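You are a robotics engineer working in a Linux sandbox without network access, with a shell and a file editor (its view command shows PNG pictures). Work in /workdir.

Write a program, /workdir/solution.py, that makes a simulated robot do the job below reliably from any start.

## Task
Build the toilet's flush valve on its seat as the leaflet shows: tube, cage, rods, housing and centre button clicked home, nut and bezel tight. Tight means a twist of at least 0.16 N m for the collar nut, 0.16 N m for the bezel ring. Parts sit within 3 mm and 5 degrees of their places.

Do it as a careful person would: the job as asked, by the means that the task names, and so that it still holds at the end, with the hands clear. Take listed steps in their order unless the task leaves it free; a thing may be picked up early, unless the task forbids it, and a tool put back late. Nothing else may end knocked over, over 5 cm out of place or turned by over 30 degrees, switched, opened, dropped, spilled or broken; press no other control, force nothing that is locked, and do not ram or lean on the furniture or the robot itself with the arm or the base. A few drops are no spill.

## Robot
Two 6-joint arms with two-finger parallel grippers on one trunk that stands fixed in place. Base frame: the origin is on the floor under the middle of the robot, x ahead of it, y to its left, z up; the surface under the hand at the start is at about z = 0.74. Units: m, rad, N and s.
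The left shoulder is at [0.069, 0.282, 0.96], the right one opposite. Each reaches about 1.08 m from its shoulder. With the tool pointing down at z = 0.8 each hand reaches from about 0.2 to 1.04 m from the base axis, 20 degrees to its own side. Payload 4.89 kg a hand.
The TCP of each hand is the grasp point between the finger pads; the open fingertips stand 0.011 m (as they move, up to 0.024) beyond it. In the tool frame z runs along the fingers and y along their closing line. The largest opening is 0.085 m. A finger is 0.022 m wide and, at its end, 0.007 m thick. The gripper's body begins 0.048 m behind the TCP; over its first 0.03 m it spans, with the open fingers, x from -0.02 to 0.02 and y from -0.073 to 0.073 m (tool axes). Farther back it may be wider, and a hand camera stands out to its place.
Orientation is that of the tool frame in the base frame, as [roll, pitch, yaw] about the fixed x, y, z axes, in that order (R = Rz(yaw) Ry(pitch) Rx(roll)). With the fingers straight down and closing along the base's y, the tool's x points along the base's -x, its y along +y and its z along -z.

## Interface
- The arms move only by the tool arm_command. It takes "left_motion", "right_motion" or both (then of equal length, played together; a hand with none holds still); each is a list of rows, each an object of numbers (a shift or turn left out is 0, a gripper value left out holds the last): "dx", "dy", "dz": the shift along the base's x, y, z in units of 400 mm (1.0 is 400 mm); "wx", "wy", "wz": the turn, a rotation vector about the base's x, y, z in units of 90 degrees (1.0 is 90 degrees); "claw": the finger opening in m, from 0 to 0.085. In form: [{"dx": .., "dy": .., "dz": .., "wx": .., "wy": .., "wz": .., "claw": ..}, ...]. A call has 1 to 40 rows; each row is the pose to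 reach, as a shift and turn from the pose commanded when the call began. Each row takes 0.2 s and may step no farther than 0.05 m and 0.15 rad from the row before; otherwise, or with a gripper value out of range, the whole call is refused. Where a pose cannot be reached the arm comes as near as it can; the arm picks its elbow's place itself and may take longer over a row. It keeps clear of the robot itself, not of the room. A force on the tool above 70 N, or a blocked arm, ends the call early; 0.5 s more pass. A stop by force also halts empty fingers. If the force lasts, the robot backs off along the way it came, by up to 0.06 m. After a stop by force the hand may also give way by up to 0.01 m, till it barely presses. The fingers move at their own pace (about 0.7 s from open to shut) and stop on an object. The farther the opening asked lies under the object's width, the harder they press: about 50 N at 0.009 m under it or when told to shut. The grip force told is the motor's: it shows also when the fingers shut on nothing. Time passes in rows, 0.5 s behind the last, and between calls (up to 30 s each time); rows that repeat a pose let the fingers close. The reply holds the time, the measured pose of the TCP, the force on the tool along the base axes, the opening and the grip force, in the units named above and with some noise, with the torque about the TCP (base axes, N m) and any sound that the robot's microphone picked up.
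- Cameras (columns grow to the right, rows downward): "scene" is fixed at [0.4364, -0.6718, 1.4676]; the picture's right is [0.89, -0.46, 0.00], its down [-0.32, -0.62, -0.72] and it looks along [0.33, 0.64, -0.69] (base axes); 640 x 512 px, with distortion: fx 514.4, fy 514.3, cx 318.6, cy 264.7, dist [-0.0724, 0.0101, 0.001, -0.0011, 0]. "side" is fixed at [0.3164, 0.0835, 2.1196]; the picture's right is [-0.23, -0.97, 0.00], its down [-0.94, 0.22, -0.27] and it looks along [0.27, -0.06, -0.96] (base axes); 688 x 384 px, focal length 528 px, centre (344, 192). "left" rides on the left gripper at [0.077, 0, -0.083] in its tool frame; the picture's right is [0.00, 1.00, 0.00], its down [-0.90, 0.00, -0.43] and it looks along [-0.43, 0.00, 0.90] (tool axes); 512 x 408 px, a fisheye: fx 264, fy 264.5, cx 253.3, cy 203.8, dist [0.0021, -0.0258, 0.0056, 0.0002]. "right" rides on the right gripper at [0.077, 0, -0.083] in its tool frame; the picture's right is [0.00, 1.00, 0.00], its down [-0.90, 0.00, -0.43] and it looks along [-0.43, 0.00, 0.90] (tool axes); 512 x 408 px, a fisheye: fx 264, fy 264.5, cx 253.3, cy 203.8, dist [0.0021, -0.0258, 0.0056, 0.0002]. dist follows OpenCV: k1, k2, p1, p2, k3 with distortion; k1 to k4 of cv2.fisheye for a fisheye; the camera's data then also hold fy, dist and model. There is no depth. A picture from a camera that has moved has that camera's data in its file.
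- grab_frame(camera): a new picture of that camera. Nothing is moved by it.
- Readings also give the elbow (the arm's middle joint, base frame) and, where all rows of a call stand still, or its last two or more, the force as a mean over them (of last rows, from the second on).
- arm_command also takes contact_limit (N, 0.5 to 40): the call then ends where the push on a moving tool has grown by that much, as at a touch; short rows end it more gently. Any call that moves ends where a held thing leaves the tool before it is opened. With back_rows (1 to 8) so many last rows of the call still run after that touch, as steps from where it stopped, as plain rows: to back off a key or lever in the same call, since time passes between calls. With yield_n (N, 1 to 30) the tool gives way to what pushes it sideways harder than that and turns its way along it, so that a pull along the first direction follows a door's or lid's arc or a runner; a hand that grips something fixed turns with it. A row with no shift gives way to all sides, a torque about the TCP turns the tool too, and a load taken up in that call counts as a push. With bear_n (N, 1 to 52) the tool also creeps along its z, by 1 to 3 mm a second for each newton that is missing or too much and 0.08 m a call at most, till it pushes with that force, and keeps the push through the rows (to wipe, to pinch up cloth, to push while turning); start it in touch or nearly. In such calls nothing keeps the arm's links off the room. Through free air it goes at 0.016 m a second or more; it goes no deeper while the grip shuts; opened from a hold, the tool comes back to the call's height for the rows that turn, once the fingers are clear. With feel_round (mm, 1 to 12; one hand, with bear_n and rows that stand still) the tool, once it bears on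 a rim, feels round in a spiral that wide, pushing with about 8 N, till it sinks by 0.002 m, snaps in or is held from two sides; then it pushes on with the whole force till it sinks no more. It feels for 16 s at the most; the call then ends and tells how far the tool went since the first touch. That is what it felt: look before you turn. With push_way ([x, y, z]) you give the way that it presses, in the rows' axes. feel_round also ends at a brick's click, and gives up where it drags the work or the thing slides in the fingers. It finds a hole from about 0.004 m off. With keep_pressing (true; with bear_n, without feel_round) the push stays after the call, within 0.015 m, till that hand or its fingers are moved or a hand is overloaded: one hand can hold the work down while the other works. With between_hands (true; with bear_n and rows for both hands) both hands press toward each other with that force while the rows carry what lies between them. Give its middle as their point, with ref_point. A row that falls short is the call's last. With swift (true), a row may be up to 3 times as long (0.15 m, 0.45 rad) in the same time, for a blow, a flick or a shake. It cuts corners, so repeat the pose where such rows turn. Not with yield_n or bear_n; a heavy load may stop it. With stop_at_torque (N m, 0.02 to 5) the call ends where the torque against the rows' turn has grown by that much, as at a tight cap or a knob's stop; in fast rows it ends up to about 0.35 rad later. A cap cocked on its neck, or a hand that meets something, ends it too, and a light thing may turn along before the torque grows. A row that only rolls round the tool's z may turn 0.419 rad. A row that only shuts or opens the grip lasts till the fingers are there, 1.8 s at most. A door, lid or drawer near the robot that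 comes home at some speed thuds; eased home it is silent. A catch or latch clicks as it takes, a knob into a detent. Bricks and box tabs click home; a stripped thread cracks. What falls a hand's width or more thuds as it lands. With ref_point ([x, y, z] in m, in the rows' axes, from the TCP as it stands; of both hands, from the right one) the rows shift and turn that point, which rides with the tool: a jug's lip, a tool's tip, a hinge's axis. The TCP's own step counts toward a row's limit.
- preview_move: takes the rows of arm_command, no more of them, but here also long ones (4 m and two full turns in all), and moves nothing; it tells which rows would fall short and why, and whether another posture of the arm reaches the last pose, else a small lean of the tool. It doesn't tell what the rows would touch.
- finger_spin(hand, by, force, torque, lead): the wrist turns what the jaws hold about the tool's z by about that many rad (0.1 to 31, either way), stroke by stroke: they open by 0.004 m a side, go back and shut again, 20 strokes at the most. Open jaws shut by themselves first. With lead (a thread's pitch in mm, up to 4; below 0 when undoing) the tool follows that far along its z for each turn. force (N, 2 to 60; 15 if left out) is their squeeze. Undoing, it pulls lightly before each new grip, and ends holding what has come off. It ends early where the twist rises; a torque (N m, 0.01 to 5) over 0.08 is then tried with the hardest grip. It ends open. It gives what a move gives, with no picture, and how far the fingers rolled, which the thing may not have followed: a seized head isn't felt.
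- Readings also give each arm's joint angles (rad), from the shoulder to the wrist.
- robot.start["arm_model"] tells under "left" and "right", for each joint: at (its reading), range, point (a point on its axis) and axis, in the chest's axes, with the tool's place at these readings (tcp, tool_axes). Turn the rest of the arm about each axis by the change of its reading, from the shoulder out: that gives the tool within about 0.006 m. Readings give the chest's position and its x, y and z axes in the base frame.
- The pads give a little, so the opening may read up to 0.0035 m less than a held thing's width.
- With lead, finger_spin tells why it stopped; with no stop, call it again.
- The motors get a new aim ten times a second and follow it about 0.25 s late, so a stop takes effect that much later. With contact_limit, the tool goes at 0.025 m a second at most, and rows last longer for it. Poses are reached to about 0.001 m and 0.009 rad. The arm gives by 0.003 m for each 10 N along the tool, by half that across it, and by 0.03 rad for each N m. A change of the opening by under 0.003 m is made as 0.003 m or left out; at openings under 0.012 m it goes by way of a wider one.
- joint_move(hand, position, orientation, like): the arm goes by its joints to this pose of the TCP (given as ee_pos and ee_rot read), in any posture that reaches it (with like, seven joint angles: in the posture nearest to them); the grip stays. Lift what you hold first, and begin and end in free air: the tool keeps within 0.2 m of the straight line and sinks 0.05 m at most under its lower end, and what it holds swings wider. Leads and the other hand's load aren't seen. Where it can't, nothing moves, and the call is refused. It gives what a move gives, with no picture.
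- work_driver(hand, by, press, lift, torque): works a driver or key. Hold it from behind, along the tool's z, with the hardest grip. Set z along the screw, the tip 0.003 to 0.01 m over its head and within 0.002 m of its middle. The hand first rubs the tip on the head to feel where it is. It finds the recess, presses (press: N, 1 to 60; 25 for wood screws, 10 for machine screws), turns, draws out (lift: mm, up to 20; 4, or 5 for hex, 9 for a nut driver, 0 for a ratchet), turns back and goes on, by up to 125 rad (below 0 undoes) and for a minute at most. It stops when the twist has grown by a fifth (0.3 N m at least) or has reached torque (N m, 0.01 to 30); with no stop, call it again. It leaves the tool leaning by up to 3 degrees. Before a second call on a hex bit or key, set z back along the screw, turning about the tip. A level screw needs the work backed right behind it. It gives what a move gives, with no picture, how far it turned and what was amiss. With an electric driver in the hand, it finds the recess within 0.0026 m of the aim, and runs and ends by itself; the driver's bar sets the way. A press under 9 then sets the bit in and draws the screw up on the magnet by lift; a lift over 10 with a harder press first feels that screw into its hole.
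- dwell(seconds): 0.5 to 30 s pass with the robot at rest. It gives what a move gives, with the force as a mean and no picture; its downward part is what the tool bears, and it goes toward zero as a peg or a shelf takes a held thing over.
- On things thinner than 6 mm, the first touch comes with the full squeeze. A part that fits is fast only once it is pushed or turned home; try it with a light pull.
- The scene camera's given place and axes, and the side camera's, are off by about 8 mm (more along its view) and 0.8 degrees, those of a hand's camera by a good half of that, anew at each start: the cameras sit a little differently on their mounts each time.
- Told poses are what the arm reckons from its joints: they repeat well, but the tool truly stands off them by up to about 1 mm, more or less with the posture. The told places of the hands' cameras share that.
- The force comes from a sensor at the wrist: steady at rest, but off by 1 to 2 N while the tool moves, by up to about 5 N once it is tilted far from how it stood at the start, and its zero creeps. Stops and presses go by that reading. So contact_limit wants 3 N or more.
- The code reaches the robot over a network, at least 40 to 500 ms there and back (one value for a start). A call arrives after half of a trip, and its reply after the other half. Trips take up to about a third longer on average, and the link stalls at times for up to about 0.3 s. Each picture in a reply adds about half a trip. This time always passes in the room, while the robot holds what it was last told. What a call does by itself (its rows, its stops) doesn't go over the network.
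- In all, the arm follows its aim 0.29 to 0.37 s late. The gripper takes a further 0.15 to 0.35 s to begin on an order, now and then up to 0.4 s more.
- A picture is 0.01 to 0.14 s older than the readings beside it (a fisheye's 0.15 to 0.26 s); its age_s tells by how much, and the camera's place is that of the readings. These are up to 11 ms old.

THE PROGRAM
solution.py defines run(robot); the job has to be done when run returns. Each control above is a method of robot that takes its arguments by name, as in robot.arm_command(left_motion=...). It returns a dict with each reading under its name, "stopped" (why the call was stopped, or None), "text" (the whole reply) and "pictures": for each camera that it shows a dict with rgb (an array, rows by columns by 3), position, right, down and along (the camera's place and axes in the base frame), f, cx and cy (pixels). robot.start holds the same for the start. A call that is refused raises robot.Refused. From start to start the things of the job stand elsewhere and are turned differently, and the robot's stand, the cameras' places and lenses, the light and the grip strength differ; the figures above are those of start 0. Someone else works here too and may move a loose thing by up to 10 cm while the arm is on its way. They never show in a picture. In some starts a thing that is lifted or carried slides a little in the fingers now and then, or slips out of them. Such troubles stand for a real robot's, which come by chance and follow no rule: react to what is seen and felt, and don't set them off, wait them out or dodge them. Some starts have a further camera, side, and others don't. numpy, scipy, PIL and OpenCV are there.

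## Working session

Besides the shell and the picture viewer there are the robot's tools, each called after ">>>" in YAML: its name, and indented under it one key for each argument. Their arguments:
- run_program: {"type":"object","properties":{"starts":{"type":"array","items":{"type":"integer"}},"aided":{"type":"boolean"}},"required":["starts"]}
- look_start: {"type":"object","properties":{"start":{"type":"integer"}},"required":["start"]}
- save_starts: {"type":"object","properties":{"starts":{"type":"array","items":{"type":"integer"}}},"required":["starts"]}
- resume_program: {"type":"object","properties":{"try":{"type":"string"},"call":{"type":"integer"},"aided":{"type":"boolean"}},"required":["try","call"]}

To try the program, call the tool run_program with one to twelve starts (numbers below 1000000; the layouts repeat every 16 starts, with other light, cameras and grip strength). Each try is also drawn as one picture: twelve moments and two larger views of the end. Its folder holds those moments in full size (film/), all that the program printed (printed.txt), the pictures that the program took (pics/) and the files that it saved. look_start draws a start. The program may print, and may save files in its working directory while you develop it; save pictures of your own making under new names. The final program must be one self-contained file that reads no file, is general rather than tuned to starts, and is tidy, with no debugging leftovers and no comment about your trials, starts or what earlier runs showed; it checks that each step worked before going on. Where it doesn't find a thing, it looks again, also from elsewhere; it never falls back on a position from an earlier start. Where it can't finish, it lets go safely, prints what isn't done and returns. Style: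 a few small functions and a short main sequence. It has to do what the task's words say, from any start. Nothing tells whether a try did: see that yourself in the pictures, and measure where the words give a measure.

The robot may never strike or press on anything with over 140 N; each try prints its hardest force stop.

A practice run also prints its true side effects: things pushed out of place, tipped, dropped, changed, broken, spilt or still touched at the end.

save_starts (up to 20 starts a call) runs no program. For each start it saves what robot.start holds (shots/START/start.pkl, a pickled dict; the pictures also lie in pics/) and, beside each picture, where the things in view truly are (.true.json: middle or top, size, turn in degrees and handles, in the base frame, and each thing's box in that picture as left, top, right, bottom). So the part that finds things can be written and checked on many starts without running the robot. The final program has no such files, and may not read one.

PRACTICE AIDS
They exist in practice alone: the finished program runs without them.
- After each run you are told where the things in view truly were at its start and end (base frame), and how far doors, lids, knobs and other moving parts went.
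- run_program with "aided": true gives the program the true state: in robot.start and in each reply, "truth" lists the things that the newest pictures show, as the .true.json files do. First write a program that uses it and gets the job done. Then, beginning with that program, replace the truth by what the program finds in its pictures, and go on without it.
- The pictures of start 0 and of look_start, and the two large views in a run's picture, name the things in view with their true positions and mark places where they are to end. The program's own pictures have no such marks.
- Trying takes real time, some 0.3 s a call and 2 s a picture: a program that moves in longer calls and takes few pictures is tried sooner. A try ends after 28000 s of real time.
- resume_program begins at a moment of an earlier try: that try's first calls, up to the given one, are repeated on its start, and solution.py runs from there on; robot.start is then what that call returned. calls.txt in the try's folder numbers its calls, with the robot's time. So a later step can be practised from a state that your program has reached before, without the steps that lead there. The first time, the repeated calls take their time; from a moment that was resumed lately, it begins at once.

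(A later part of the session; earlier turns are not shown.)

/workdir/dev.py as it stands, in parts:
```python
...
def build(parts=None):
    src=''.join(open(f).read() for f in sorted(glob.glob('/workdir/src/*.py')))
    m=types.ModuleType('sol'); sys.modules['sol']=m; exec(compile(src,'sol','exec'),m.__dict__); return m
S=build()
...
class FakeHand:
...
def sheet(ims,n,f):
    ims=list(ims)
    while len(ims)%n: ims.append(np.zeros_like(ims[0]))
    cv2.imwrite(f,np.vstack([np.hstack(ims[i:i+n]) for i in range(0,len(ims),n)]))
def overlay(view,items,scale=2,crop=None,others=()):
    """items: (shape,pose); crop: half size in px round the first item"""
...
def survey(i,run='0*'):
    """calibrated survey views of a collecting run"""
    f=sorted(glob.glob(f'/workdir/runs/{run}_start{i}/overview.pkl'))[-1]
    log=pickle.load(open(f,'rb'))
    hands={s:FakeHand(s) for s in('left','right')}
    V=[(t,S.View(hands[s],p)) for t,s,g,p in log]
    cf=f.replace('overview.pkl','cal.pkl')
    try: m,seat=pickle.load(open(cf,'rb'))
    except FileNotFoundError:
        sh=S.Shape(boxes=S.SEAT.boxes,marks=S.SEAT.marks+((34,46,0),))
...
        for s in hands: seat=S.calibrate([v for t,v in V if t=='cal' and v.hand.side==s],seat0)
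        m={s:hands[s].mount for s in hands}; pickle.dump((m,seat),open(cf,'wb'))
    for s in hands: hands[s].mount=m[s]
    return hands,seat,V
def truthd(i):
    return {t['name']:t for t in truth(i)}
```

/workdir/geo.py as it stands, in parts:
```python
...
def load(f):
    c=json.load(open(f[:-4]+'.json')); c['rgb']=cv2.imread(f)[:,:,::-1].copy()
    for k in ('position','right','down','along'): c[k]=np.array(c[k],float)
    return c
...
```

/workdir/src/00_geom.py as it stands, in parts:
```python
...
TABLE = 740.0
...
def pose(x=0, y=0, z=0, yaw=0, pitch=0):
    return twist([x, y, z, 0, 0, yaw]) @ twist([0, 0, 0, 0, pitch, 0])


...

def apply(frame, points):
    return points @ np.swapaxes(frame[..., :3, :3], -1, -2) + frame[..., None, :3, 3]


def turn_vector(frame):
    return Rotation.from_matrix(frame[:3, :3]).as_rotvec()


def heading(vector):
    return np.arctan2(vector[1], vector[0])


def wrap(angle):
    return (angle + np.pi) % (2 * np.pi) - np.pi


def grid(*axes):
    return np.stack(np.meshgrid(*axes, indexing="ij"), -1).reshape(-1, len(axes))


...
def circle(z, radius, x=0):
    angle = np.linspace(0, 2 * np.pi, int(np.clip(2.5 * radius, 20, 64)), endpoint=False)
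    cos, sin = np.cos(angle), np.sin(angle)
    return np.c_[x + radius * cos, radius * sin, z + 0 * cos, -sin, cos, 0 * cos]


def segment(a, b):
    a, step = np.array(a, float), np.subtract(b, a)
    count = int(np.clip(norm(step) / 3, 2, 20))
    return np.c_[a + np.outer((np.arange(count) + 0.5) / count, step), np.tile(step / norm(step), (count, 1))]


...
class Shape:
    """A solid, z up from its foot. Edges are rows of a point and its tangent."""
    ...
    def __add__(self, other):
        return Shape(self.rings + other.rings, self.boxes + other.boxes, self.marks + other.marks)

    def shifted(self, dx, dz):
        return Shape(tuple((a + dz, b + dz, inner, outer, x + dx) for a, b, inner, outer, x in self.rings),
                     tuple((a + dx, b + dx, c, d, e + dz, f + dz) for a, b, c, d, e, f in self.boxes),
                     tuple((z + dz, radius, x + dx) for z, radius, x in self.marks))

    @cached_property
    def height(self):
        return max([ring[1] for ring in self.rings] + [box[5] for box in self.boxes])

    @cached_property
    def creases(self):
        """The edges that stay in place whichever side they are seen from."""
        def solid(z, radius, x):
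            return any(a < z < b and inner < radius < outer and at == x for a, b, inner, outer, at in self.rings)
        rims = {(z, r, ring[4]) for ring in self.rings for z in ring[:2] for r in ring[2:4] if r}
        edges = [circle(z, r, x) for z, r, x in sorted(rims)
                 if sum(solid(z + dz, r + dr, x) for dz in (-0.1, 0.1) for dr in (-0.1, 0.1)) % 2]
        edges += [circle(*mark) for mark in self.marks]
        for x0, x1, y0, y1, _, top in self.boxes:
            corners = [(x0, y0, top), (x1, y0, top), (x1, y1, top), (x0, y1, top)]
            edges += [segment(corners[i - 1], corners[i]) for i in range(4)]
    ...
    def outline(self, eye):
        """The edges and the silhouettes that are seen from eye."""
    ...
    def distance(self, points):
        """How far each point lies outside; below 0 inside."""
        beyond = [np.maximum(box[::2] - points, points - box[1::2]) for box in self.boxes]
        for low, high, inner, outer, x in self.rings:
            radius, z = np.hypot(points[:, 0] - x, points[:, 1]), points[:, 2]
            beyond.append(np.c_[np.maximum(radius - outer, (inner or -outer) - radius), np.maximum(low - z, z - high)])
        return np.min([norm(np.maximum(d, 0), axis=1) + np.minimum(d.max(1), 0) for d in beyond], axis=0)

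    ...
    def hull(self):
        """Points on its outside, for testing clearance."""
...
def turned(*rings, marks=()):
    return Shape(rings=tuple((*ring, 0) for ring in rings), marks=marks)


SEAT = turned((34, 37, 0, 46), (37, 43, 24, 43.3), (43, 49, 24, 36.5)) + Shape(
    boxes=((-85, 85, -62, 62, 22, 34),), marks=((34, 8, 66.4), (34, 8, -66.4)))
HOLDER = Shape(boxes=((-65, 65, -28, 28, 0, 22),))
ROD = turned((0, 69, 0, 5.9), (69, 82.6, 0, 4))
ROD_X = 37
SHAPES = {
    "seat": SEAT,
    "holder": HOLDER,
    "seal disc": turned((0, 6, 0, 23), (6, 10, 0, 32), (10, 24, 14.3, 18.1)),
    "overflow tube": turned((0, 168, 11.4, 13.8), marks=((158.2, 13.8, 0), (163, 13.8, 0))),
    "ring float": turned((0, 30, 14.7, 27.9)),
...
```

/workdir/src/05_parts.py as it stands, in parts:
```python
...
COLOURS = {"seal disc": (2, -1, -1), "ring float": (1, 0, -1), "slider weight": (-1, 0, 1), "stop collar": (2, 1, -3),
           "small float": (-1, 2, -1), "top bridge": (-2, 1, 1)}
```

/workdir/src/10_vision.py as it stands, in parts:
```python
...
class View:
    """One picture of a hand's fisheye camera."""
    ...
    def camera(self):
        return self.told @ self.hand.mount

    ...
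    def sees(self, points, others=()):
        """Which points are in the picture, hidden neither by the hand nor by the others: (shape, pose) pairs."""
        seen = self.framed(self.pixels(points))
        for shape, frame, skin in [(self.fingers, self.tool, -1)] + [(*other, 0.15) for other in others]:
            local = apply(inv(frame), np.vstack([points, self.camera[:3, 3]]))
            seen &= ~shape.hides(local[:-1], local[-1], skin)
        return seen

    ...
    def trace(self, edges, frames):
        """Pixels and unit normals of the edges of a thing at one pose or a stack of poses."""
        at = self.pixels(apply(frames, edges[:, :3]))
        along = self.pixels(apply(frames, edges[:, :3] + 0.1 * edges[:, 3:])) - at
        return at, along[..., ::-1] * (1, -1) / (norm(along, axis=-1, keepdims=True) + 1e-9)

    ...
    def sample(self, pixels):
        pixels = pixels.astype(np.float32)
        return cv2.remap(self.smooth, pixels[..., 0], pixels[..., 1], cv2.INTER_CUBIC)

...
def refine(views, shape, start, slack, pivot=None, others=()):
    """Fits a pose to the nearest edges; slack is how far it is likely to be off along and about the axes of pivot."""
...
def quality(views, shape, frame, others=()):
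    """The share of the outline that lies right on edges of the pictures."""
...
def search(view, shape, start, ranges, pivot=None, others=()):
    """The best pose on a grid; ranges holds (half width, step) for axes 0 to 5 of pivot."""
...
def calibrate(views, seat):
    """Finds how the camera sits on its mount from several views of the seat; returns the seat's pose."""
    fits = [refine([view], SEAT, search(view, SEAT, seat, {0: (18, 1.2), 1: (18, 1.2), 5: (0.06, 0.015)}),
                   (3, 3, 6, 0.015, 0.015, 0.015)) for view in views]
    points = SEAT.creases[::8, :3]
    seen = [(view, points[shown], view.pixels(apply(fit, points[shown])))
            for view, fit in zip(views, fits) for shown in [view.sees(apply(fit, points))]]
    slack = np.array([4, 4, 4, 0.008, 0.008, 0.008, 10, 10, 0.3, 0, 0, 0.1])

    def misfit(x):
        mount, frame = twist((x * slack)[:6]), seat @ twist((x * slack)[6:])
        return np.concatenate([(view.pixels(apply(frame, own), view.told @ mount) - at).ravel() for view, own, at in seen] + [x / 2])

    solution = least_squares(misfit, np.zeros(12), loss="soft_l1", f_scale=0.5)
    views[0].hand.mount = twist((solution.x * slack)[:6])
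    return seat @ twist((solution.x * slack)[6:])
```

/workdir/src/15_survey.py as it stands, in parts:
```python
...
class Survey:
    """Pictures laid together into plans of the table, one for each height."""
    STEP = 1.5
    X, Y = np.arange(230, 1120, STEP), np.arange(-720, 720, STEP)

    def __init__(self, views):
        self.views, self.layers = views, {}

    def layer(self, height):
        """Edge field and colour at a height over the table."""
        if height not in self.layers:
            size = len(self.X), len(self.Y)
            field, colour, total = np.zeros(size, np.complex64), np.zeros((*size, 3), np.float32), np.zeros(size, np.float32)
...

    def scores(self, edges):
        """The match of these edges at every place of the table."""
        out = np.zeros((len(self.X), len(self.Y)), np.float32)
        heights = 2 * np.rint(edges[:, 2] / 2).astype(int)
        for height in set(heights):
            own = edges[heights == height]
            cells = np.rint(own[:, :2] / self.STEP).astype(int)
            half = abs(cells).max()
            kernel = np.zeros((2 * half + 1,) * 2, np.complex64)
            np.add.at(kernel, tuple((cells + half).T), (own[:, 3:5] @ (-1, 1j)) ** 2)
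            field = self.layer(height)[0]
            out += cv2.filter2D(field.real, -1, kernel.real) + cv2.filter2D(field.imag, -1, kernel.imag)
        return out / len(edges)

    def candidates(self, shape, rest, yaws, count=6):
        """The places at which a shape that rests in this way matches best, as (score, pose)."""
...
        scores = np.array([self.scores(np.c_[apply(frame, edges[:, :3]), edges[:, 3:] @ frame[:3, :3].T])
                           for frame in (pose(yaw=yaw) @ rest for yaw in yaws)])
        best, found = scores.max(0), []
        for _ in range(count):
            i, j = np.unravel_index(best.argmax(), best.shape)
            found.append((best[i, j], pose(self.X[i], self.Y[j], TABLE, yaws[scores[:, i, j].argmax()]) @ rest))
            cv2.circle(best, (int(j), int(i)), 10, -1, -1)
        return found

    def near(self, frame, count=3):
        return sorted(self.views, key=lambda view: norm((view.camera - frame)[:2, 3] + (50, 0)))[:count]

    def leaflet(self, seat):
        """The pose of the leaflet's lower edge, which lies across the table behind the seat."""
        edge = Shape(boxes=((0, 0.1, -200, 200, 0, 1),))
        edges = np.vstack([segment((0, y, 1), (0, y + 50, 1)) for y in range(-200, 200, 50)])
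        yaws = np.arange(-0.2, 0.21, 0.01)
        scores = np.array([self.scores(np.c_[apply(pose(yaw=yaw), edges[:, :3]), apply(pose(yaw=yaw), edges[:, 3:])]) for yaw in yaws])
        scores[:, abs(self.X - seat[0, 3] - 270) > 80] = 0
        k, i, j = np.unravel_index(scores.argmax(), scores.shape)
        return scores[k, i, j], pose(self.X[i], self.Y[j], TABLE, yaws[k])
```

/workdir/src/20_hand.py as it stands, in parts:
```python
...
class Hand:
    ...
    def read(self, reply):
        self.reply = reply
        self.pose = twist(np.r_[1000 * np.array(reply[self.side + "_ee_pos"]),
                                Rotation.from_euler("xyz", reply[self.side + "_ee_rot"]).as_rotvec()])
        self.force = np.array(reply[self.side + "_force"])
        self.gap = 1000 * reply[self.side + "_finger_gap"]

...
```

```bash
cd /workdir; python - <<'E'
s=open('/workdir/src/15_survey.py').read()
a=s.index('    def near(')
s=s[:a]+'''    def leaflet(self, seat):
        """The pose of the leaflet, from its lower edge, which runs across the table behind the seat."""
        edges = np.vstack([segment((0, y, 1), (0, y + 60, 1)) for y in range(-210, 210, 60)])
        yaws = np.arange(-0.2, 0.21, 0.01)
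        scores = np.array([self.scores(edges, pose(yaw=yaw)) for yaw in yaws])
        scores[:, abs(self.X - seat[0, 3] - 270) > 90] = 0
        k, i, j = np.unravel_index(scores.argmax(), scores.shape)
        return pose(self.X[i] - 3, self.Y[j], TABLE, yaws[k], 0.52)

    def sightings(self, name, rest, others=()):
        """Where a thing that rests in this way may be, clear of the others, as (quality, pose)."""
        shape, found = SHAPES[name], []
        yaws = np.arange(0, np.pi, 0.08) if name in TWO_ENDED or rest[2, 2] < 0.5 else [0]
        for frame in self.candidates(shape, rest, yaws, others):
            views = sorted(self.views, key=lambda view: norm((view.camera - frame)[:2, 3] + (50, 0)))[:3]
            frame = refine(views, shape, frame, (2, 2, 0, 0, 0, 0.05 * (len(yaws) > 1)), level(frame), others)
            if coloured(views, name, frame):
                found.append((quality(views, shape, frame, others), frame))
        return found


def coloured(views, name, frame):
    """Whether the thing at this pose has the hue that goes with its name."""
    if name not in COLOURS:
        return True
    hue = np.array(COLOURS[name]) / norm(COLOURS[name])
    shape, hits = SHAPES[name], []
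    for view in views:
        edges = view.outline(shape, frame)
        if len(edges):
            at, normal = view.trace(edges, frame)
            colours = view.sample(np.stack([at - 1.5 * normal, at + 1.5 * normal]))
            tints = colours - colours.mean(-1, keepdims=True)
            hits.append(np.mean(tints @ hue > np.maximum(0.75 * norm(tints, axis=-1), 22)))
    return max(hits, default=0) > 0.3
'''
s=s.replace('''    def scores(self, edges):
        """The match of these edges at every place of the table."""
''','''    def scores(self, edges, frame):
        """The match of the edges, turned and raised by frame, at every place of the table."""
        edges = np.c_[apply(frame, edges[:, :3]), edges[:, 3:] @ frame[:3, :3].T]
''')
a=s.index('    def candidates('); b=s.index('    def leaflet(')
s=s[:a]+'''    def candidates(self, shape, rest, yaws, others):
        """The poses, clear of the others, at which a shape that rests in this way matches best."""
        edges = shape.outline(inv(rest)[:3] @ (0, 0, 300, 1))
        scores = np.array([self.scores(edges, pose(yaw=yaw) @ rest) for yaw in yaws])
        best, found = scores.max(0), []
        for _ in range(40):
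            i, j = np.unravel_index(best.argmax(), best.shape)
            cv2.circle(best, (int(j), int(i)), 8, -1, -1)
            frame = pose(self.X[i], self.Y[j], TABLE, yaws[scores[:, i, j].argmax()]) @ rest
            if not crowded(shape, frame, others):
                found.append(frame)
            if len(found) == 5:
                break
        return found

'''+s[b:]
open('/workdir/src/15_survey.py','w').write(s)

s=open('/workdir/src/00_geom.py').read()
s=s.replace('''def apply(frame''','''def level(frame):
    """The frame with the same origin and the base's axes."""
    return pose(*frame[:3, 3])


def apply(frame''')
s=s.replace('''SEAT = turned(''','''def spacing(shape, frame, others):
    """The least distance from a solid to the others, which are (shape, pose) pairs."""
    least = 99.0
    for other, other_frame in others:
        between = inv(frame) @ other_frame
        if norm(between[:3, 3]) < shape.size + other.size + least:
            least = min(least, shape.distance(apply(between, other.hull)).min(),
                        other.distance(apply(inv(between), shape.hull)).min())
    return least


def crowded(shape, frame, others):
    """Whether a solid, seen from above, lies in one of the others."""
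    middle = apply(frame, np.array([[0, 0, shape.height / 2]]))[0]
    plumb = grid(middle[:1], middle[1:2], TABLE + np.arange(2, 60, 6))
    return any(other.filled.distance(apply(inv(at), plumb)).min() < 6 for other, at in others)


SEAT = turned(''')
s=s.replace('''    @cached_property
    def radius(self):
        return norm(self.hull[:, :2], axis=1).max()
''','''    @cached_property
    def size(self):
        return norm(self.hull, axis=1).max()

    @cached_property
    def filled(self):
        return Shape(tuple((low, high, 0, outer, x) for low, high, _, outer, x in self.rings), self.boxes)
''')
s=s.replace('''ROD = turned(''','''LEAFLET = Shape(boxes=((0, 150, -225, 225, 0, 315),))
ROD = turned(''')
s=s.replace('''    "holder": HOLDER,''','''    "holder": HOLDER,
    "leaflet": LEAFLET,''')
open('/workdir/src/00_geom.py','w').write(s)
E
cat > src/30_bench.py <<'E'


# ---------------------------------------------------------------- the bench

def lying(shape):
    """How a round part rests on its side, with its middle over the origin."""
    return pose(-shape.height / 2, 0, max(ring[3] for ring in shape.rings), pitch=np.pi / 2)


class Bench:
    """The two hands and where every thing was last seen."""

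    def __init__(self, hands):
        self.hands, self.at, self.built = hands, {}, []

    def solids(self, *left_out):
        return [(SHAPES[name], frame) for name, frame in self.at.items() if name not in left_out]

    def place_holder(self, views, frame, names):
        """Notes the holder with what stands in it, the way round that fits the pictures."""
        def fit(frame):
            return sum(quality(views, SHAPES[name], frame @ pose(IN_HOLDER[name], 0, 6)) for name in names)
        self.at["holder"] = max((frame, frame @ pose(yaw=np.pi)), key=fit)
        self.at.update({name: self.at["holder"] @ pose(IN_HOLDER[name], 0, 6) for name in names})

    def find(self, survey, names):
        """Notes those of the named things that the survey shows, the surest first."""
        found = []
        for name in names:
            rest = lying(SHAPES[name]) if name == "centre button" else pose()
            found += [(fit, name, frame) for fit, frame in survey.sightings(name, rest, self.solids())]
        for fit, name, frame in sorted(found, key=lambda entry: -entry[0]):
            if fit > 0.22 and name not in self.at and not crowded(SHAPES[name], frame, self.solids()):
                self.at[name] = frame
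                if name == "holder":
                    self.place_holder(survey.views, frame, [own for own in IN_HOLDER if own not in self.at])
E
python - <<'E'
s=open('/workdir/dev.py').read()
s=s.replace("""        sh=S.Shape(boxes=S.SEAT.boxes,marks=S.SEAT.marks+((34,46,0),))
        seat0=S.Survey([V[0][1]]).candidates(sh,np.eye(4),np.radians(np.arange(0,180,4)),1)[0][1]
""","""        seat0=max(S.Survey([V[0][1]]).sightings('seat',np.eye(4)),key=lambda e:e[0])[1]
""")
open('/workdir/dev.py','w').write(s)
E
cat > tmp/t2.py <<'E'
import sys; sys.path.insert(0,'/workdir')
from dev import *
np.set_printoptions(suppress=True,linewidth=200)
for i in map(int,sys.argv[1:]):
    hands,seat,V=survey(i); T=truthd(i); t0=time.time()
    v0=S.View(FakeHand('left'),V[0][1].lens)
    print('seat',[(round(float(q),2),p[:2,3].round().tolist()) for q,p in S.Survey([v0]).sightings('seat',np.eye(4))][:3],time.time()-t0)
    if 'parts holder' in T: T['holder']=T['parts holder']
    sv=S.Survey([v for t,v in V if t=='survey'])
    b=S.Bench(hands); b.at['seat']=seat; b.at['leaflet']=sv.leaflet(seat)
    b.find(sv,['holder']+[p.name for p in S.PARTS if p.name not in S.IN_HOLDER])
    pickle.dump(b.at,open(f'tmp/at{i}.pkl','wb'))
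    out=[]
    for n in T:
        if n in b.at:
            c=S.apply(b.at[n],np.array([[0,0,S.SHAPES[n].height/2]]))[0]
            out.append('%s %.1f'%(n[-6:],np.linalg.norm(c[:2]-1000*np.array(T[n]['centre'][:2]))))
        elif n in S.SHAPES: out.append(n+' MISSING')
    print(i,len(b.at),out,round(time.time()-t0))
E
(python tmp/t2.py 0 1 2 3 > tmp/b.txt &  python tmp/t2.py 4 5 6 7 > tmp/c.txt; wait); cat tmp/b.txt tmp/c.txt
```

```text
seat [(0.55, [716.0, -50.0]), (0.23, [704.0, -49.0]), (0.23, [590.0, -46.0])] 7.733080625534058
0 18 ['l disc 0.3', ' float 0.1', 'collar 0.3', ' float 1.1', 'weight 0.2', 'bridge 1.6', 'button 0.4', 'w tube 0.2', 'e cage 0.3', 'ar nut 1.4', 'ousing 0.3', 'button 0.1', 'l ring 0.9'] 46
seat [(0.7, [561.0, 99.0]), (0.21, [571.0, 95.0]), (0.24, [560.0, 88.0])] 7.7282421588897705
1 18 ['l disc 0.9', ' float 1.1', 'collar 1.8', ' float 1.8', 'weight 1.2', 'bridge 0.7', 'button 0.5', 'w tube 1.3', 'e cage 1.7', 'ar nut 1.6', 'ousing 0.7', 'button 0.9', 'l ring 0.3', 'holder 1.0'] 44
seat [(0.55, [620.0, -2.0]), (0.23, [611.0, -3.0]), (0.2, [619.0, 7.0])] 7.5238542556762695
2 17 ['l disc 0.5', ' float 0.8', 'collar 0.5', ' float 0.6', 'weight 0.2', 'bridge 0.4', 'ring button MISSING', 'w tube 0.8', 'e cage 0.6', 'ar nut 0.6', 'ousing 0.3', 'button 0.4', 'l ring 1.0', 'holder 1.1'] 44
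seat [(0.55, [670.0, 99.0]), (0.22, [669.0, 88.0]), (0.19, [659.0, 97.0])] 7.480902671813965
3 18 ['l disc 1.3', ' float 0.8', 'collar 0.7', ' float 1.0', 'weight 0.5', 'bridge 1.0', 'button 1.0', 'w tube 0.4', 'e cage 0.5', 'ar nut 1.7', 'ousing 0.8', 'button 1.1', 'l ring 0.4', 'holder 0.3'] 43
seat [(0.47, [621.0, 51.0]), (0.23, [611.0, 50.0]), (0.17, [633.0, 49.0])] 7.65949821472168
4 18 ['l disc 1.3', ' float 1.0', 'collar 1.4', ' float 1.6', 'weight 1.0', 'bridge 1.2', 'button 1.6', 'w tube 0.9', 'e cage 1.2', 'ar nut 1.2', 'ousing 1.6', 'button 1.5', 'l ring 0.9', 'holder 0.7'] 46
seat [(0.58, [612.0, -55.0]), (0.2, [625.0, -58.0]), (0.18, [601.0, -58.0])] 7.661841630935669
5 18 ['l disc 0.2', ' float 0.5', 'collar 0.8', ' float 0.6', 'weight 0.7', 'bridge 0.1', 'button 0.4', 'w tube 0.5', 'e cage 1.0', 'ar nut 1.2', 'ousing 1.6', 'button 1.4', 'l ring 0.4', 'holder 0.5'] 44
seat [(0.57, [670.0, 98.0]), (0.19, [669.0, 87.0]), (0.21, [683.0, 98.0])] 7.535351037979126
6 18 ['l disc 1.8', ' float 0.8', 'collar 2.7', ' float 0.2', 'weight 1.4', 'bridge 1.0', 'button 0.8', 'w tube 384.5', 'e cage 1.1', 'ar nut 0.7', 'ousing 0.4', 'button 0.6', 'l ring 2.0', 'holder 440.4'] 44
seat [(0.65, [723.0, 47.0]), (0.2, [710.0, 46.0]), (0.16, [609.0, 217.0])] 7.482890605926514
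7 18 ['l disc 1.6', ' float 1.4', 'collar 0.4', ' float 1.0', 'weight 1.0', 'bridge 1.9', 'button 1.9', 'w tube 0.4', 'e cage 0.4', 'ar nut 0.4', 'ousing 1.7', 'button 0.6', 'l ring 1.8', 'holder 0.0'] 43
```

```bash
cd /workdir; cat > tmp/t3.py <<'E'
import sys; sys.path.insert(0,'/workdir')
from dev import *
np.set_printoptions(suppress=True,linewidth=200)
import cProfile,pstats
hands,seat,V=survey(6); T=truthd(6)
sv=S.Survey([v for t,v in V if t=='survey'])
oth=[(S.SEAT,seat),(S.LEAFLET,sv.leaflet(seat))]
pr=cProfile.Profile(); pr.enable()
r=sv.sightings('holder',np.eye(4),oth)
sv.sightings('valve cage',np.eye(4),oth);sv.sightings('ring button',np.eye(4),oth)
pr.disable(); pstats.Stats(pr).sort_stats('tottime').print_stats(6)
print([(round(q,2),p[:2,3].round()) for q,p in r])
fr=S.pose(779,345,740,np.radians(110))
vs=sorted(sv.views,key=lambda v:np.linalg.norm((v.camera-fr)[:2,3]+(50,0)))[:3]
items=[(S.HOLDER,fr)]+[(S.SHAPES[n],fr@S.pose(x,0,6)) for n,x in S.IN_HOLDER.items()]
ims=[overlay(v,items,3,75) for v in vs]
L=pickle.load(open('runs/004_start15/survey15.pkl','rb'))
h=FakeHand('right'); S.calibrate([S.View(h,L[i]['pic']) for i in range(9)],S.pose(570,0,740,np.pi/2))
vs=[S.View(h,l['pic']) for l in L if l['name']=='ring button']
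sh=S.SHAPES['ring button']; fr=S.refine(vs,sh,S.pose(482,-300,740),(2,2,0,0,0,0))
ims+=[cv2.resize(overlay(v,[(sh,fr)],5,45),(450,450)) for v in vs[:3]]
sheet(ims,3,'tmp/a.png')
E
python tmp/t3.py | grep -v '^$' | cut -c1-170
```

```text
         414463 function calls in 18.811 seconds
   Ordered by: internal time
   List reduced from 213 to 6 due to restriction <6>
   ncalls  tottime  percall  cumtime  percall filename:lineno(function)
      666   14.985    0.023   14.985    0.023 {filter2D}
    15158    1.389    0.000    1.389    0.000 {method 'reduce' of 'numpy.ufunc' objects}
      333    0.315    0.001    2.598    0.008 sol:458(layer)
     1161    0.244    0.000    0.535    0.000 sol:323(pixels)
      762    0.230    0.000    0.230    0.000 {remap}
     3028    0.158    0.000    0.166    0.000 sol:54(apply)
[(np.float64(0.32), array([779., 343.])), (np.float64(0.34), array([425., 607.])), (np.float64(0.33), array([427., 491.])), (np.float64(0.22), array([ 559., -113.])), (np
```

View /workdir/tmp/a.png

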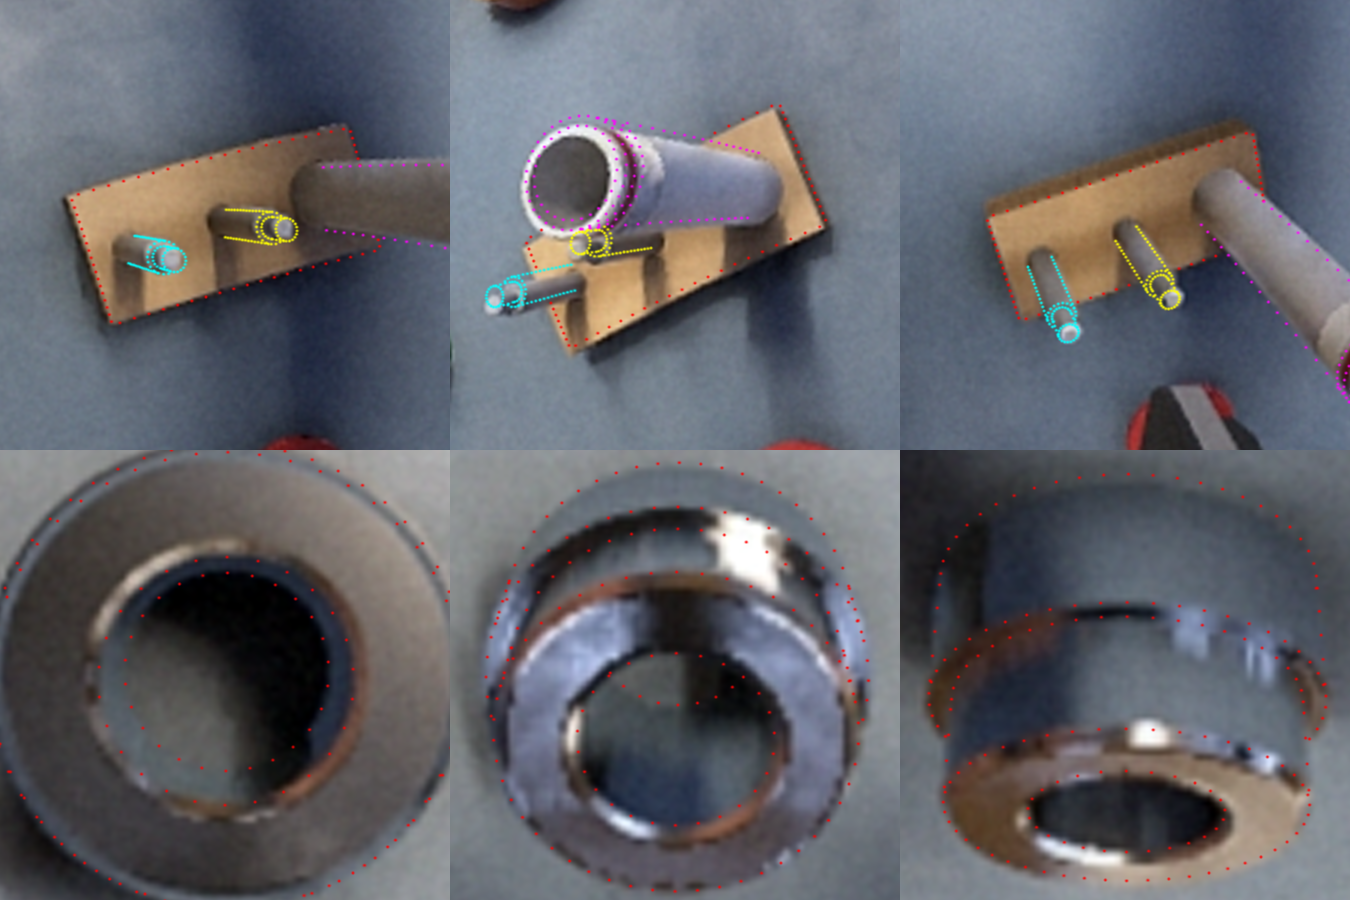

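```bash
cd /workdir; cat > tmp/t3.py <<'E'
import sys; sys.path.insert(0,'/workdir')
from dev import *
np.set_printoptions(suppress=True,linewidth=200,precision=1)
for i in (1,4,6,7):
    hands,seat,V=survey(i)
    for side in hands:
        vs=[v for t,v in V if t=='cal' and v.hand.side==side]
        s0=S.calibrate(vs,seat); m=hands[side].mount
        print(i,side,s0[:3,3],np.degrees(S.heading(s0[:,0])).round(2),m[:3,3],1000*S.turn_vector(m))
        row=[]
        for t,v in V:
            if v.hand.side==side and len(v.outline(S.SEAT,s0))>250:
                f=S.refine([v],S.SEAT,s0,(3,3,3,0,0,0.02),S.level(s0))
                row.append('%s %s %.0f q%.2f'%(t[0],(f-s0)[:3,3],1000*S.wrap(S.heading(f[:,0])-S.heading(s0[:,0])),S.quality([v],S.SEAT,f)))
        print('   ',' | '.join(row))
E
python tmp/t3.py
```

```text
1 left [568.8  99.5 740. ] 89.84 [0.7 4.3 1.7] [-8.7 -1.3  0.7]
    f [-0.2  0.1 -1.4] 1 q0.72 | c [ 0.1 -0.1 -0.9] 0 q0.73 | c [0.1 0.1 0.2] -0 q0.75 | c [ 0. -0. -0.] -0 q0.76 | c [ 0.1 -0.1  0.4] -0 q0.72 | c [-0.2 -0.1 -0.4] -0 q0.68 | c [-0.1 -0.  -0.1] -1 q0.69 | s [ 0.2 -1.1 -0.4] 1 q0.68 | s [-0.4 -0.8 -0.9] -0 q0.76 | s [-0.7 -0.9 -0.2] -1 q0.70 | s [-0.6 -1.2  0.2] -1 q0.69
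1 right [569.7 100.1 740. ] 89.97 [ 0.7 -1.4  6.7] [ 5.2  2.4 -1.6]
    c [ 0.2 -0.  -0.7] 1 q0.73 | c [-0.1  0.2  0.2] -1 q0.76 | c [-0.   0.   0.2] 0 q0.73 | c [-0.  -0.1  0.2] -1 q0.69 | c [-0.  -0.  -0.6] -1 q0.68 | c [-0.1 -0.2 -0.2] -1 q0.70 | s [ 0.2  0.3 -0.1] 1 q0.69 | s [-0.2  0.5 -0.6] 0 q0.73 | s [-0.8 -0.   0.3] -1 q0.71 | s [-0.6  0.5  0.9] -1 q0.65 | s [-0.7 -0.   1.2] 1 q0.67
4 left [619.3  50.3 740. ] 90.07 [ -1.1   0.5 -11.7] [-5.9  1.6  1.1]
    f [-0.3  0.4 -0.8] -0 q0.67 | c [ 0.2  0.1 -0.1] -1 q0.66 | c [ 0.1 -0.1 -0.1] 0 q0.71 | c [-0. -0. -0.] -1 q0.71 | c [-0.1 -0.1  0.5] -0 q0.64 | c [-0.1  0.2 -0.4] 1 q0.62 | c [-0.  -0.1 -0.5] 0 q0.66 | s [ 0.5 -0.2 -1.5] -1 q0.65 | s [-0.1 -0.6 -1.5] -1 q0.70 | s [-0.5 -0.4 -1.2] 1 q0.68 | s [ 0.5 -0.7 -1.1] 0 q0.66 | s [ 0.4 -0.8 -1.6] -2 q0.64
4 right [620.   50.8 740. ] 89.89 [-0.1 -6.6 -2.6] [-4.7 -2.9  1.1]
    c [ 0.1  0.  -0.3] -1 q0.65 | c [ 0.1 -0.1  0.1] -0 q0.69 | c [-0.2  0.1  0.2] -1 q0.71 | c [ 0.1 -0.1  0.3] 1 q0.65 | c [-0.1  0.  -0.2] -0 q0.64 | c [-0.2 -0.1 -0.5] 0 q0.65 | s [0.1 0.4 0.9] -0 q0.67 | s [-0.3  0.5  0.5] 0 q0.68 | s [-0.3  0.1  1.2] 2 q0.66 | s [-0.1  1.4  1.4] -0 q0.61 | s [-0.2 -0.8  3.2] 2 q0.63
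6 left [670.8  99.5 740. ] 90.8 [ 0.5  2.4 -3.8] [ 2.1  4.1 -4.7]
    f [-0.6  0.9 -0.9] -0 q0.66 | c [ 0.2 -0.2 -0.2] -0 q0.69 | c [-0.1  0.2  0.5] 1 q0.67 | c [-0.2  0.1  0.4] -0 q0.70 | c [ 0.   0.1 -0.1] 1 q0.65 | c [-0.1 -0.1 -0.7] -1 q0.63 | c [-0.3  0.1 -1. ] -1 q0.68 | s [2.  0.5 0.1] -2 q0.70 | s [ 1.7 -1.2 -1.1] 1 q0.73 | s [ 5.1 -1.2  0.1] -0 q0.73 | s [5.4 0.7 0.1] -1 q0.73
6 right [669.6  99.7 740. ] 90.0 [-1.2  0.2 -0.7] [-9.8 -3.1  1.1]
    c [ 0.2 -0.1 -0.6] 1 q0.68 | c [-0.1 -0.   0.5] 0 q0.70 | c [-0.2  0.1  0.4] 0 q0.71 | c [ 0.1  0.2 -0.1] 0 q0.65 | c [-0.  -0.1 -0.7] -0 q0.63 | c [-0.1 -0.1 -0.3] -0 q0.67 | s [0.4 0.2 0.7] 2 q0.70 | s [-0.2  0.5 -0.7] 2 q0.70 | s [-0.4  0.9  0.2] 2 q0.66 | s [-0.2  0.5  1.9] 0 q0.68
7 left [720.   49.6 740. ] 90.31 [-0.6 -0.8 -4.3] [3.7 8.8 0.9]
    f [0.5 0.5 0.2] 2 q0.69 | c [ 0.2 -0.  -0.2] 0 q0.70 | c [-0.1  0.1  0.6] 1 q0.67 | c [-0.1  0.1  0.3] 0 q0.69 | c [ 0.   0.  -0.1] -0 q0.65 | c [-0.1  0.  -0.7] 0 q0.62 | c [-0.1  0.1 -0.6] 0 q0.66 | s [ 1.3 -0.1 -0.2] -1 q0.68 | s [ 0.8 -0.9 -1.5] 0 q0.72 | s [ 2.4 -1.  -0.2] -1 q0.71 | s [ 2.5 -0.4  0.4] 3 q0.69
7 right [720.   48.6 740. ] 90.06 [-1.1 -1.9 -1.6] [ 0.5 -0.1 -0.5]
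    c [ 0.2  0.  -0.2] 1 q0.69 | c [-0.  -0.1  0.1] 0 q0.70 | c [-0.1  0.   0.2] 1 q0.71 | c [-0.1  0.  -0. ] -0 q0.66 | c [ 0.  -0.  -0.6] -1 q0.66 | c [-0.1 -0.  -0. ] -0 q0.66 | s [-0.8  0.2  0.8] 2 q0.69 | s [-0.7  0.5 -0.6] 3 q0.72 | s [-1.9  1.   0.6] 0 q0.65 | s [-1.9  0.3  1.7] -2 q0.67
```

```bash
cd /workdir; python - <<'E'
s=open('/workdir/src/15_survey.py').read()
s=s.replace('''    X, Y = np.arange(230, 1120, STEP), np.arange(-720, 720, STEP)
''','')
s=s.replace('''        self.views, self.layers = views, {}
''','''        self.views, self.layers = views, {}
        eyes = np.array([view.camera[:2, 3] for view in views])
        self.X, self.Y = (np.arange(low, high, self.STEP) for low, high in zip(eyes.min(0) - (130, 220), eyes.max(0) + (260, 220)))
''')
s=s.replace("np.arange(0, np.pi, 0.08)","np.arange(0, np.pi, 0.1)")
open('/workdir/src/15_survey.py','w').write(s)
s=open('/workdir/src/10_vision.py').read()
s=s.replace('''    fits = [refine([view], SEAT, search(''','''    views = [view for view in views if view.sees(apply(seat, SEAT.creases[:, :3])).mean() > 0.85]
    fits = [refine([view], SEAT, search(''')
s=s.replace("slack = np.array([4, 4, 4, 0.008","slack = np.array([3, 3, 6, 0.008")
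open('/workdir/src/10_vision.py','w').write(s)
s=open('/workdir/src/05_parts.py').read()
s=s.replace('''"top bridge": (-2, 1, 1)}''','''"top bridge": (-2, 1, 1), "holder": (1, 0, -1)}''')
open('/workdir/src/05_parts.py','w').write(s)
s=open('/workdir/dev.py').read()
s=s.replace("if t=='cal' and v.hand.side==s]","if v.hand.side==s]")
open('/workdir/dev.py','w').write(s)
s=open('/workdir/tmp/t3.py').read()
s=s.replace("if t=='cal' and v.hand.side==side]","if v.hand.side==side]").replace("(1,4,6,7)","(6,7)")
open('/workdir/tmp/t3.py','w').write(s)
s=open('/workdir/tmp/t2.py').read()
s=s.replace("    pickle.dump(b.at","    print('missing',[p.name for p in S.PARTS if p.name not in b.at]); b.find(sv,[p.name for p in S.PARTS if p.name not in b.at])\n    pickle.dump(b.at")
open('/workdir/tmp/t2.py','w').write(s)
E
rm runs/008*/cal.pkl; python tmp/t3.py; (python tmp/t2.py 0 1 2 3 > tmp/b.txt &  python tmp/t2.py 4 5 6 7 > tmp/c.txt; wait); cat tmp/b.txt tmp/c.txt | grep -v ^seat
```

```text
6 left [670.8  99.5 740. ] 90.0 [ 1.5  2.3 -3.5] [ 2.1 -1.5  7.9]
    f [ 0.2  0.5 -1.1] 0 q0.67 | c [ 0.3 -0.1 -0.5] -0 q0.69 | c [-0.1  0.1  0.2] 1 q0.67 | c [-0.   0.1  0.1] -0 q0.71 | c [ 0.1  0.2 -0.4] 1 q0.65 | c [-0.2 -0.1 -1. ] -0 q0.63 | c [-0.3  0.1 -1.4] -0 q0.68 | s [ 0.3 -0.6 -0.4] -2 q0.70 | s [ 0.  -0.5 -1.5] 1 q0.73 | s [-0.8 -0.4 -1.3] 3 q0.69 | s [ 0.  -0.7 -0.5] 0 q0.73 | s [ 0.4 -0.5 -0.4] -1 q0.73
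6 right [669.6  99.7 740. ] 89.99 [-0.5  0.6 -0.5] [-8.  -6.   0.5]
    c [ 0.2 -0.3 -0.9] 2 q0.68 | c [-0.  -0.2  0.2] -0 q0.71 | c [-0.1  0.2  0.1] 0 q0.71 | c [-0.   0.3 -0.4] -0 q0.65 | c [-0. -0. -1.] -1 q0.63 | c [-0.1 -0.1 -0.6] -1 q0.68 | s [ 0.5  0.  -0.4] 2 q0.69 | s [-0.1  0.4 -1.3] 1 q0.70 | s [-0.1  0.8 -0.9] 1 q0.65 | s [0.1 0.7 0.1] 1 q0.68
7 left [720.   49.6 740. ] 90.02 [-0.4 -0.3 -4. ] [5.8 7.4 6.3]
    f [ 0.3  0.2 -0.2] 1 q0.69 | c [ 0.1  0.1 -0.4] -0 q0.70 | c [-0.1 -0.   0.3] 0 q0.68 | c [0.  0.1 0.1] -0 q0.69 | c [ 0.   0.1 -0.4] -1 q0.65 | c [-0.1  0.  -0.9] -0 q0.62 | c [-0.2  0.1 -0.9] -0 q0.66 | s [ 0.5 -0.5 -0.8] -1 q0.68 | s [-0.  -0.6 -1.8] 0 q0.72 | s [ 0.3 -0.8 -0.8] -1 q0.71 | s [ 0.4 -1.  -0.6] 3 q0.70
7 right [720.   48.6 740. ] 89.84 [-0.2 -1.9 -1.4] [ 0.6 -4.1  2.5]
    c [ 0.2 -0.2 -0.3] 1 q0.69 | c [ 0.  -0.1 -0. ] 0 q0.70 | c [0.  0.  0.1] 1 q0.71 | c [-0.1  0.1 -0.2] -1 q0.66 | c [-0.   0.1 -0.7] -1 q0.66 | c [-0.2 -0.  -0.2] -0 q0.67 | s [-0.  -0.2  0.1] 2 q0.69 | s [-0.   0.5 -1.2] 2 q0.72 | s [-0.2  1.  -0.3] 1 q0.66 | s [-0.1 -0.1  0.5] -1 q0.67
missing []
0 18 ['l disc 0.3', ' float 0.3', 'collar 0.1', ' float 0.9', 'weight 0.2', 'bridge 0.5', 'button 0.3', 'w tube 373.7', 'e cage 0.2', 'ar nut 0.3', 'ousing 0.5', 'button 0.5', 'l ring 0.5'] 22
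missing []
1 18 ['l disc 0.8', ' float 0.8', 'collar 1.2', ' float 1.6', 'weight 1.1', 'bridge 0.6', 'button 0.2', 'w tube 1.1', 'e cage 1.7', 'ar nut 1.3', 'ousing 0.5', 'button 0.8', 'l ring 0.4', 'holder 0.7'] 23
missing []
2 18 ['l disc 0.3', ' float 0.6', 'collar 0.3', ' float 0.5', 'weight 0.5', 'bridge 0.4', 'button 0.2', 'w tube 0.6', 'e cage 0.5', 'ar nut 0.7', 'ousing 0.6', 'button 0.3', 'l ring 0.6', 'holder 0.8'] 23
missing []
3 18 ['l disc 1.7', ' float 1.1', 'collar 0.7', ' float 0.8', 'weight 0.7', 'bridge 1.2', 'button 1.4', 'w tube 0.1', 'e cage 1.0', 'ar nut 1.9', 'ousing 0.8', 'button 1.5', 'l ring 0.9', 'holder 0.2'] 24
missing []
4 18 ['l disc 0.6', ' float 0.5', 'collar 0.6', ' float 1.1', 'weight 0.6', 'bridge 0.6', 'button 1.1', 'w tube 0.3', 'e cage 1.1', 'ar nut 0.8', 'ousing 1.1', 'button 1.0', 'l ring 0.4', 'holder 0.7'] 22
missing []
5 18 ['l disc 0.3', ' float 0.1', 'collar 0.6', ' float 0.5', 'weight 0.6', 'bridge 1.3', 'button 1.5', 'w tube 0.3', 'e cage 0.7', 'ar nut 0.9', 'ousing 0.6', 'button 1.9', 'l ring 0.7', 'holder 0.3'] 23
missing []
6 18 ['l disc 0.5', ' float 0.6', 'collar 0.7', ' float 0.5', 'weight 0.4', 'bridge 1.3', 'button 1.0', 'w tube 0.8', 'e cage 0.6', 'ar nut 0.9', 'ousing 0.6', 'button 0.8', 'l ring 0.7', 'holder 1.1'] 24
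missing []
7 18 ['l disc 1.3', ' float 0.7', 'collar 0.4', ' float 0.8', 'weight 0.4', 'bridge 2.3', 'button 1.8', 'w tube 0.1', 'e cage 0.3', 'ar nut 0.1', 'ousing 1.5', 'button 0.6', 'l ring 2.1', 'holder 0.2'] 24
```

```bash
cd /workdir; cat > tmp/t3.py <<'E'
import sys; sys.path.insert(0,'/workdir')
from dev import *
np.set_printoptions(suppress=True,linewidth=200,precision=1)
for i in (0,5,6):
    hands,seat,V=survey(i)
    sv=S.Survey([v for t,v in V if t=='survey'])
    lf=sv.leaflet(seat); print(lf[:3,3],sv.X[-1])
    oth=[(S.SEAT,seat),(S.LEAFLET,lf)]
    for q,p in sv.sightings('holder',np.eye(4),oth):
        print(round(q,2),p[:2,3],[[round(float(S.quality(sv.views,S.SHAPES[n],f@S.pose(x,0,6))),2) for n,x in S.IN_HOLDER.items()] for f in (p,p@S.pose(yaw=np.pi))])
E
python tmp/t3.py
```

```text
[ 972.5 -106.8  740. ] 1088.0456568048105
0.6 [834.3 193. ] [[0.44, 0.24, 0.26], [-0.01, 0.08, 0.07]]
0.65 [439.4 258.7] [[-0.03, -0.03, 0.0], [0.0, -0.06, -0.0]]
0.32 [839.3 202.5] [[0.11, 0.05, 0.06], [0.01, 0.06, 0.05]]
0.28 [569.6 264.6] [[0.07, 0.04, 0.01], [-0.02, -0.02, -0.05]]
0.47 [476.5 351.7] [[-0.01, -0.02, -0.02], [0.01, -0.01, 0.01]]
[ 856.9 -142.3  740. ] 990.3630401357216
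0.59 [625.9 217.8] [[0.41, 0.26, 0.26], [-0.0, 0.04, 0.07]]
0.26 [ 376.1 -657.1] [[-0.07, -0.05, -0.06], [-0.01, -0.05, -0.03]]
0.43 [ 376.2 -552.9] [[-0.03, -0.03, -0.06], [0.02, -0.02, -0.02]]
0.37 [ 376.2 -303.2] [[0.01, -0.0, -0.03], [-0.03, 0.02, -0.02]]
0.27 [625.5 231.9] [[0.0, 0.05, 0.07], [0.05, 0.08, 0.08]]
[910.4 -89.  740. ] 1042.3989939562925
0.64 [780.  344.7] [[0.45, 0.21, 0.25], [0.01, 0.02, 0.05]]
0.32 [784.8 331.5] [[0.0, 0.0, 0.04], [0.01, 0.05, 0.05]]
```

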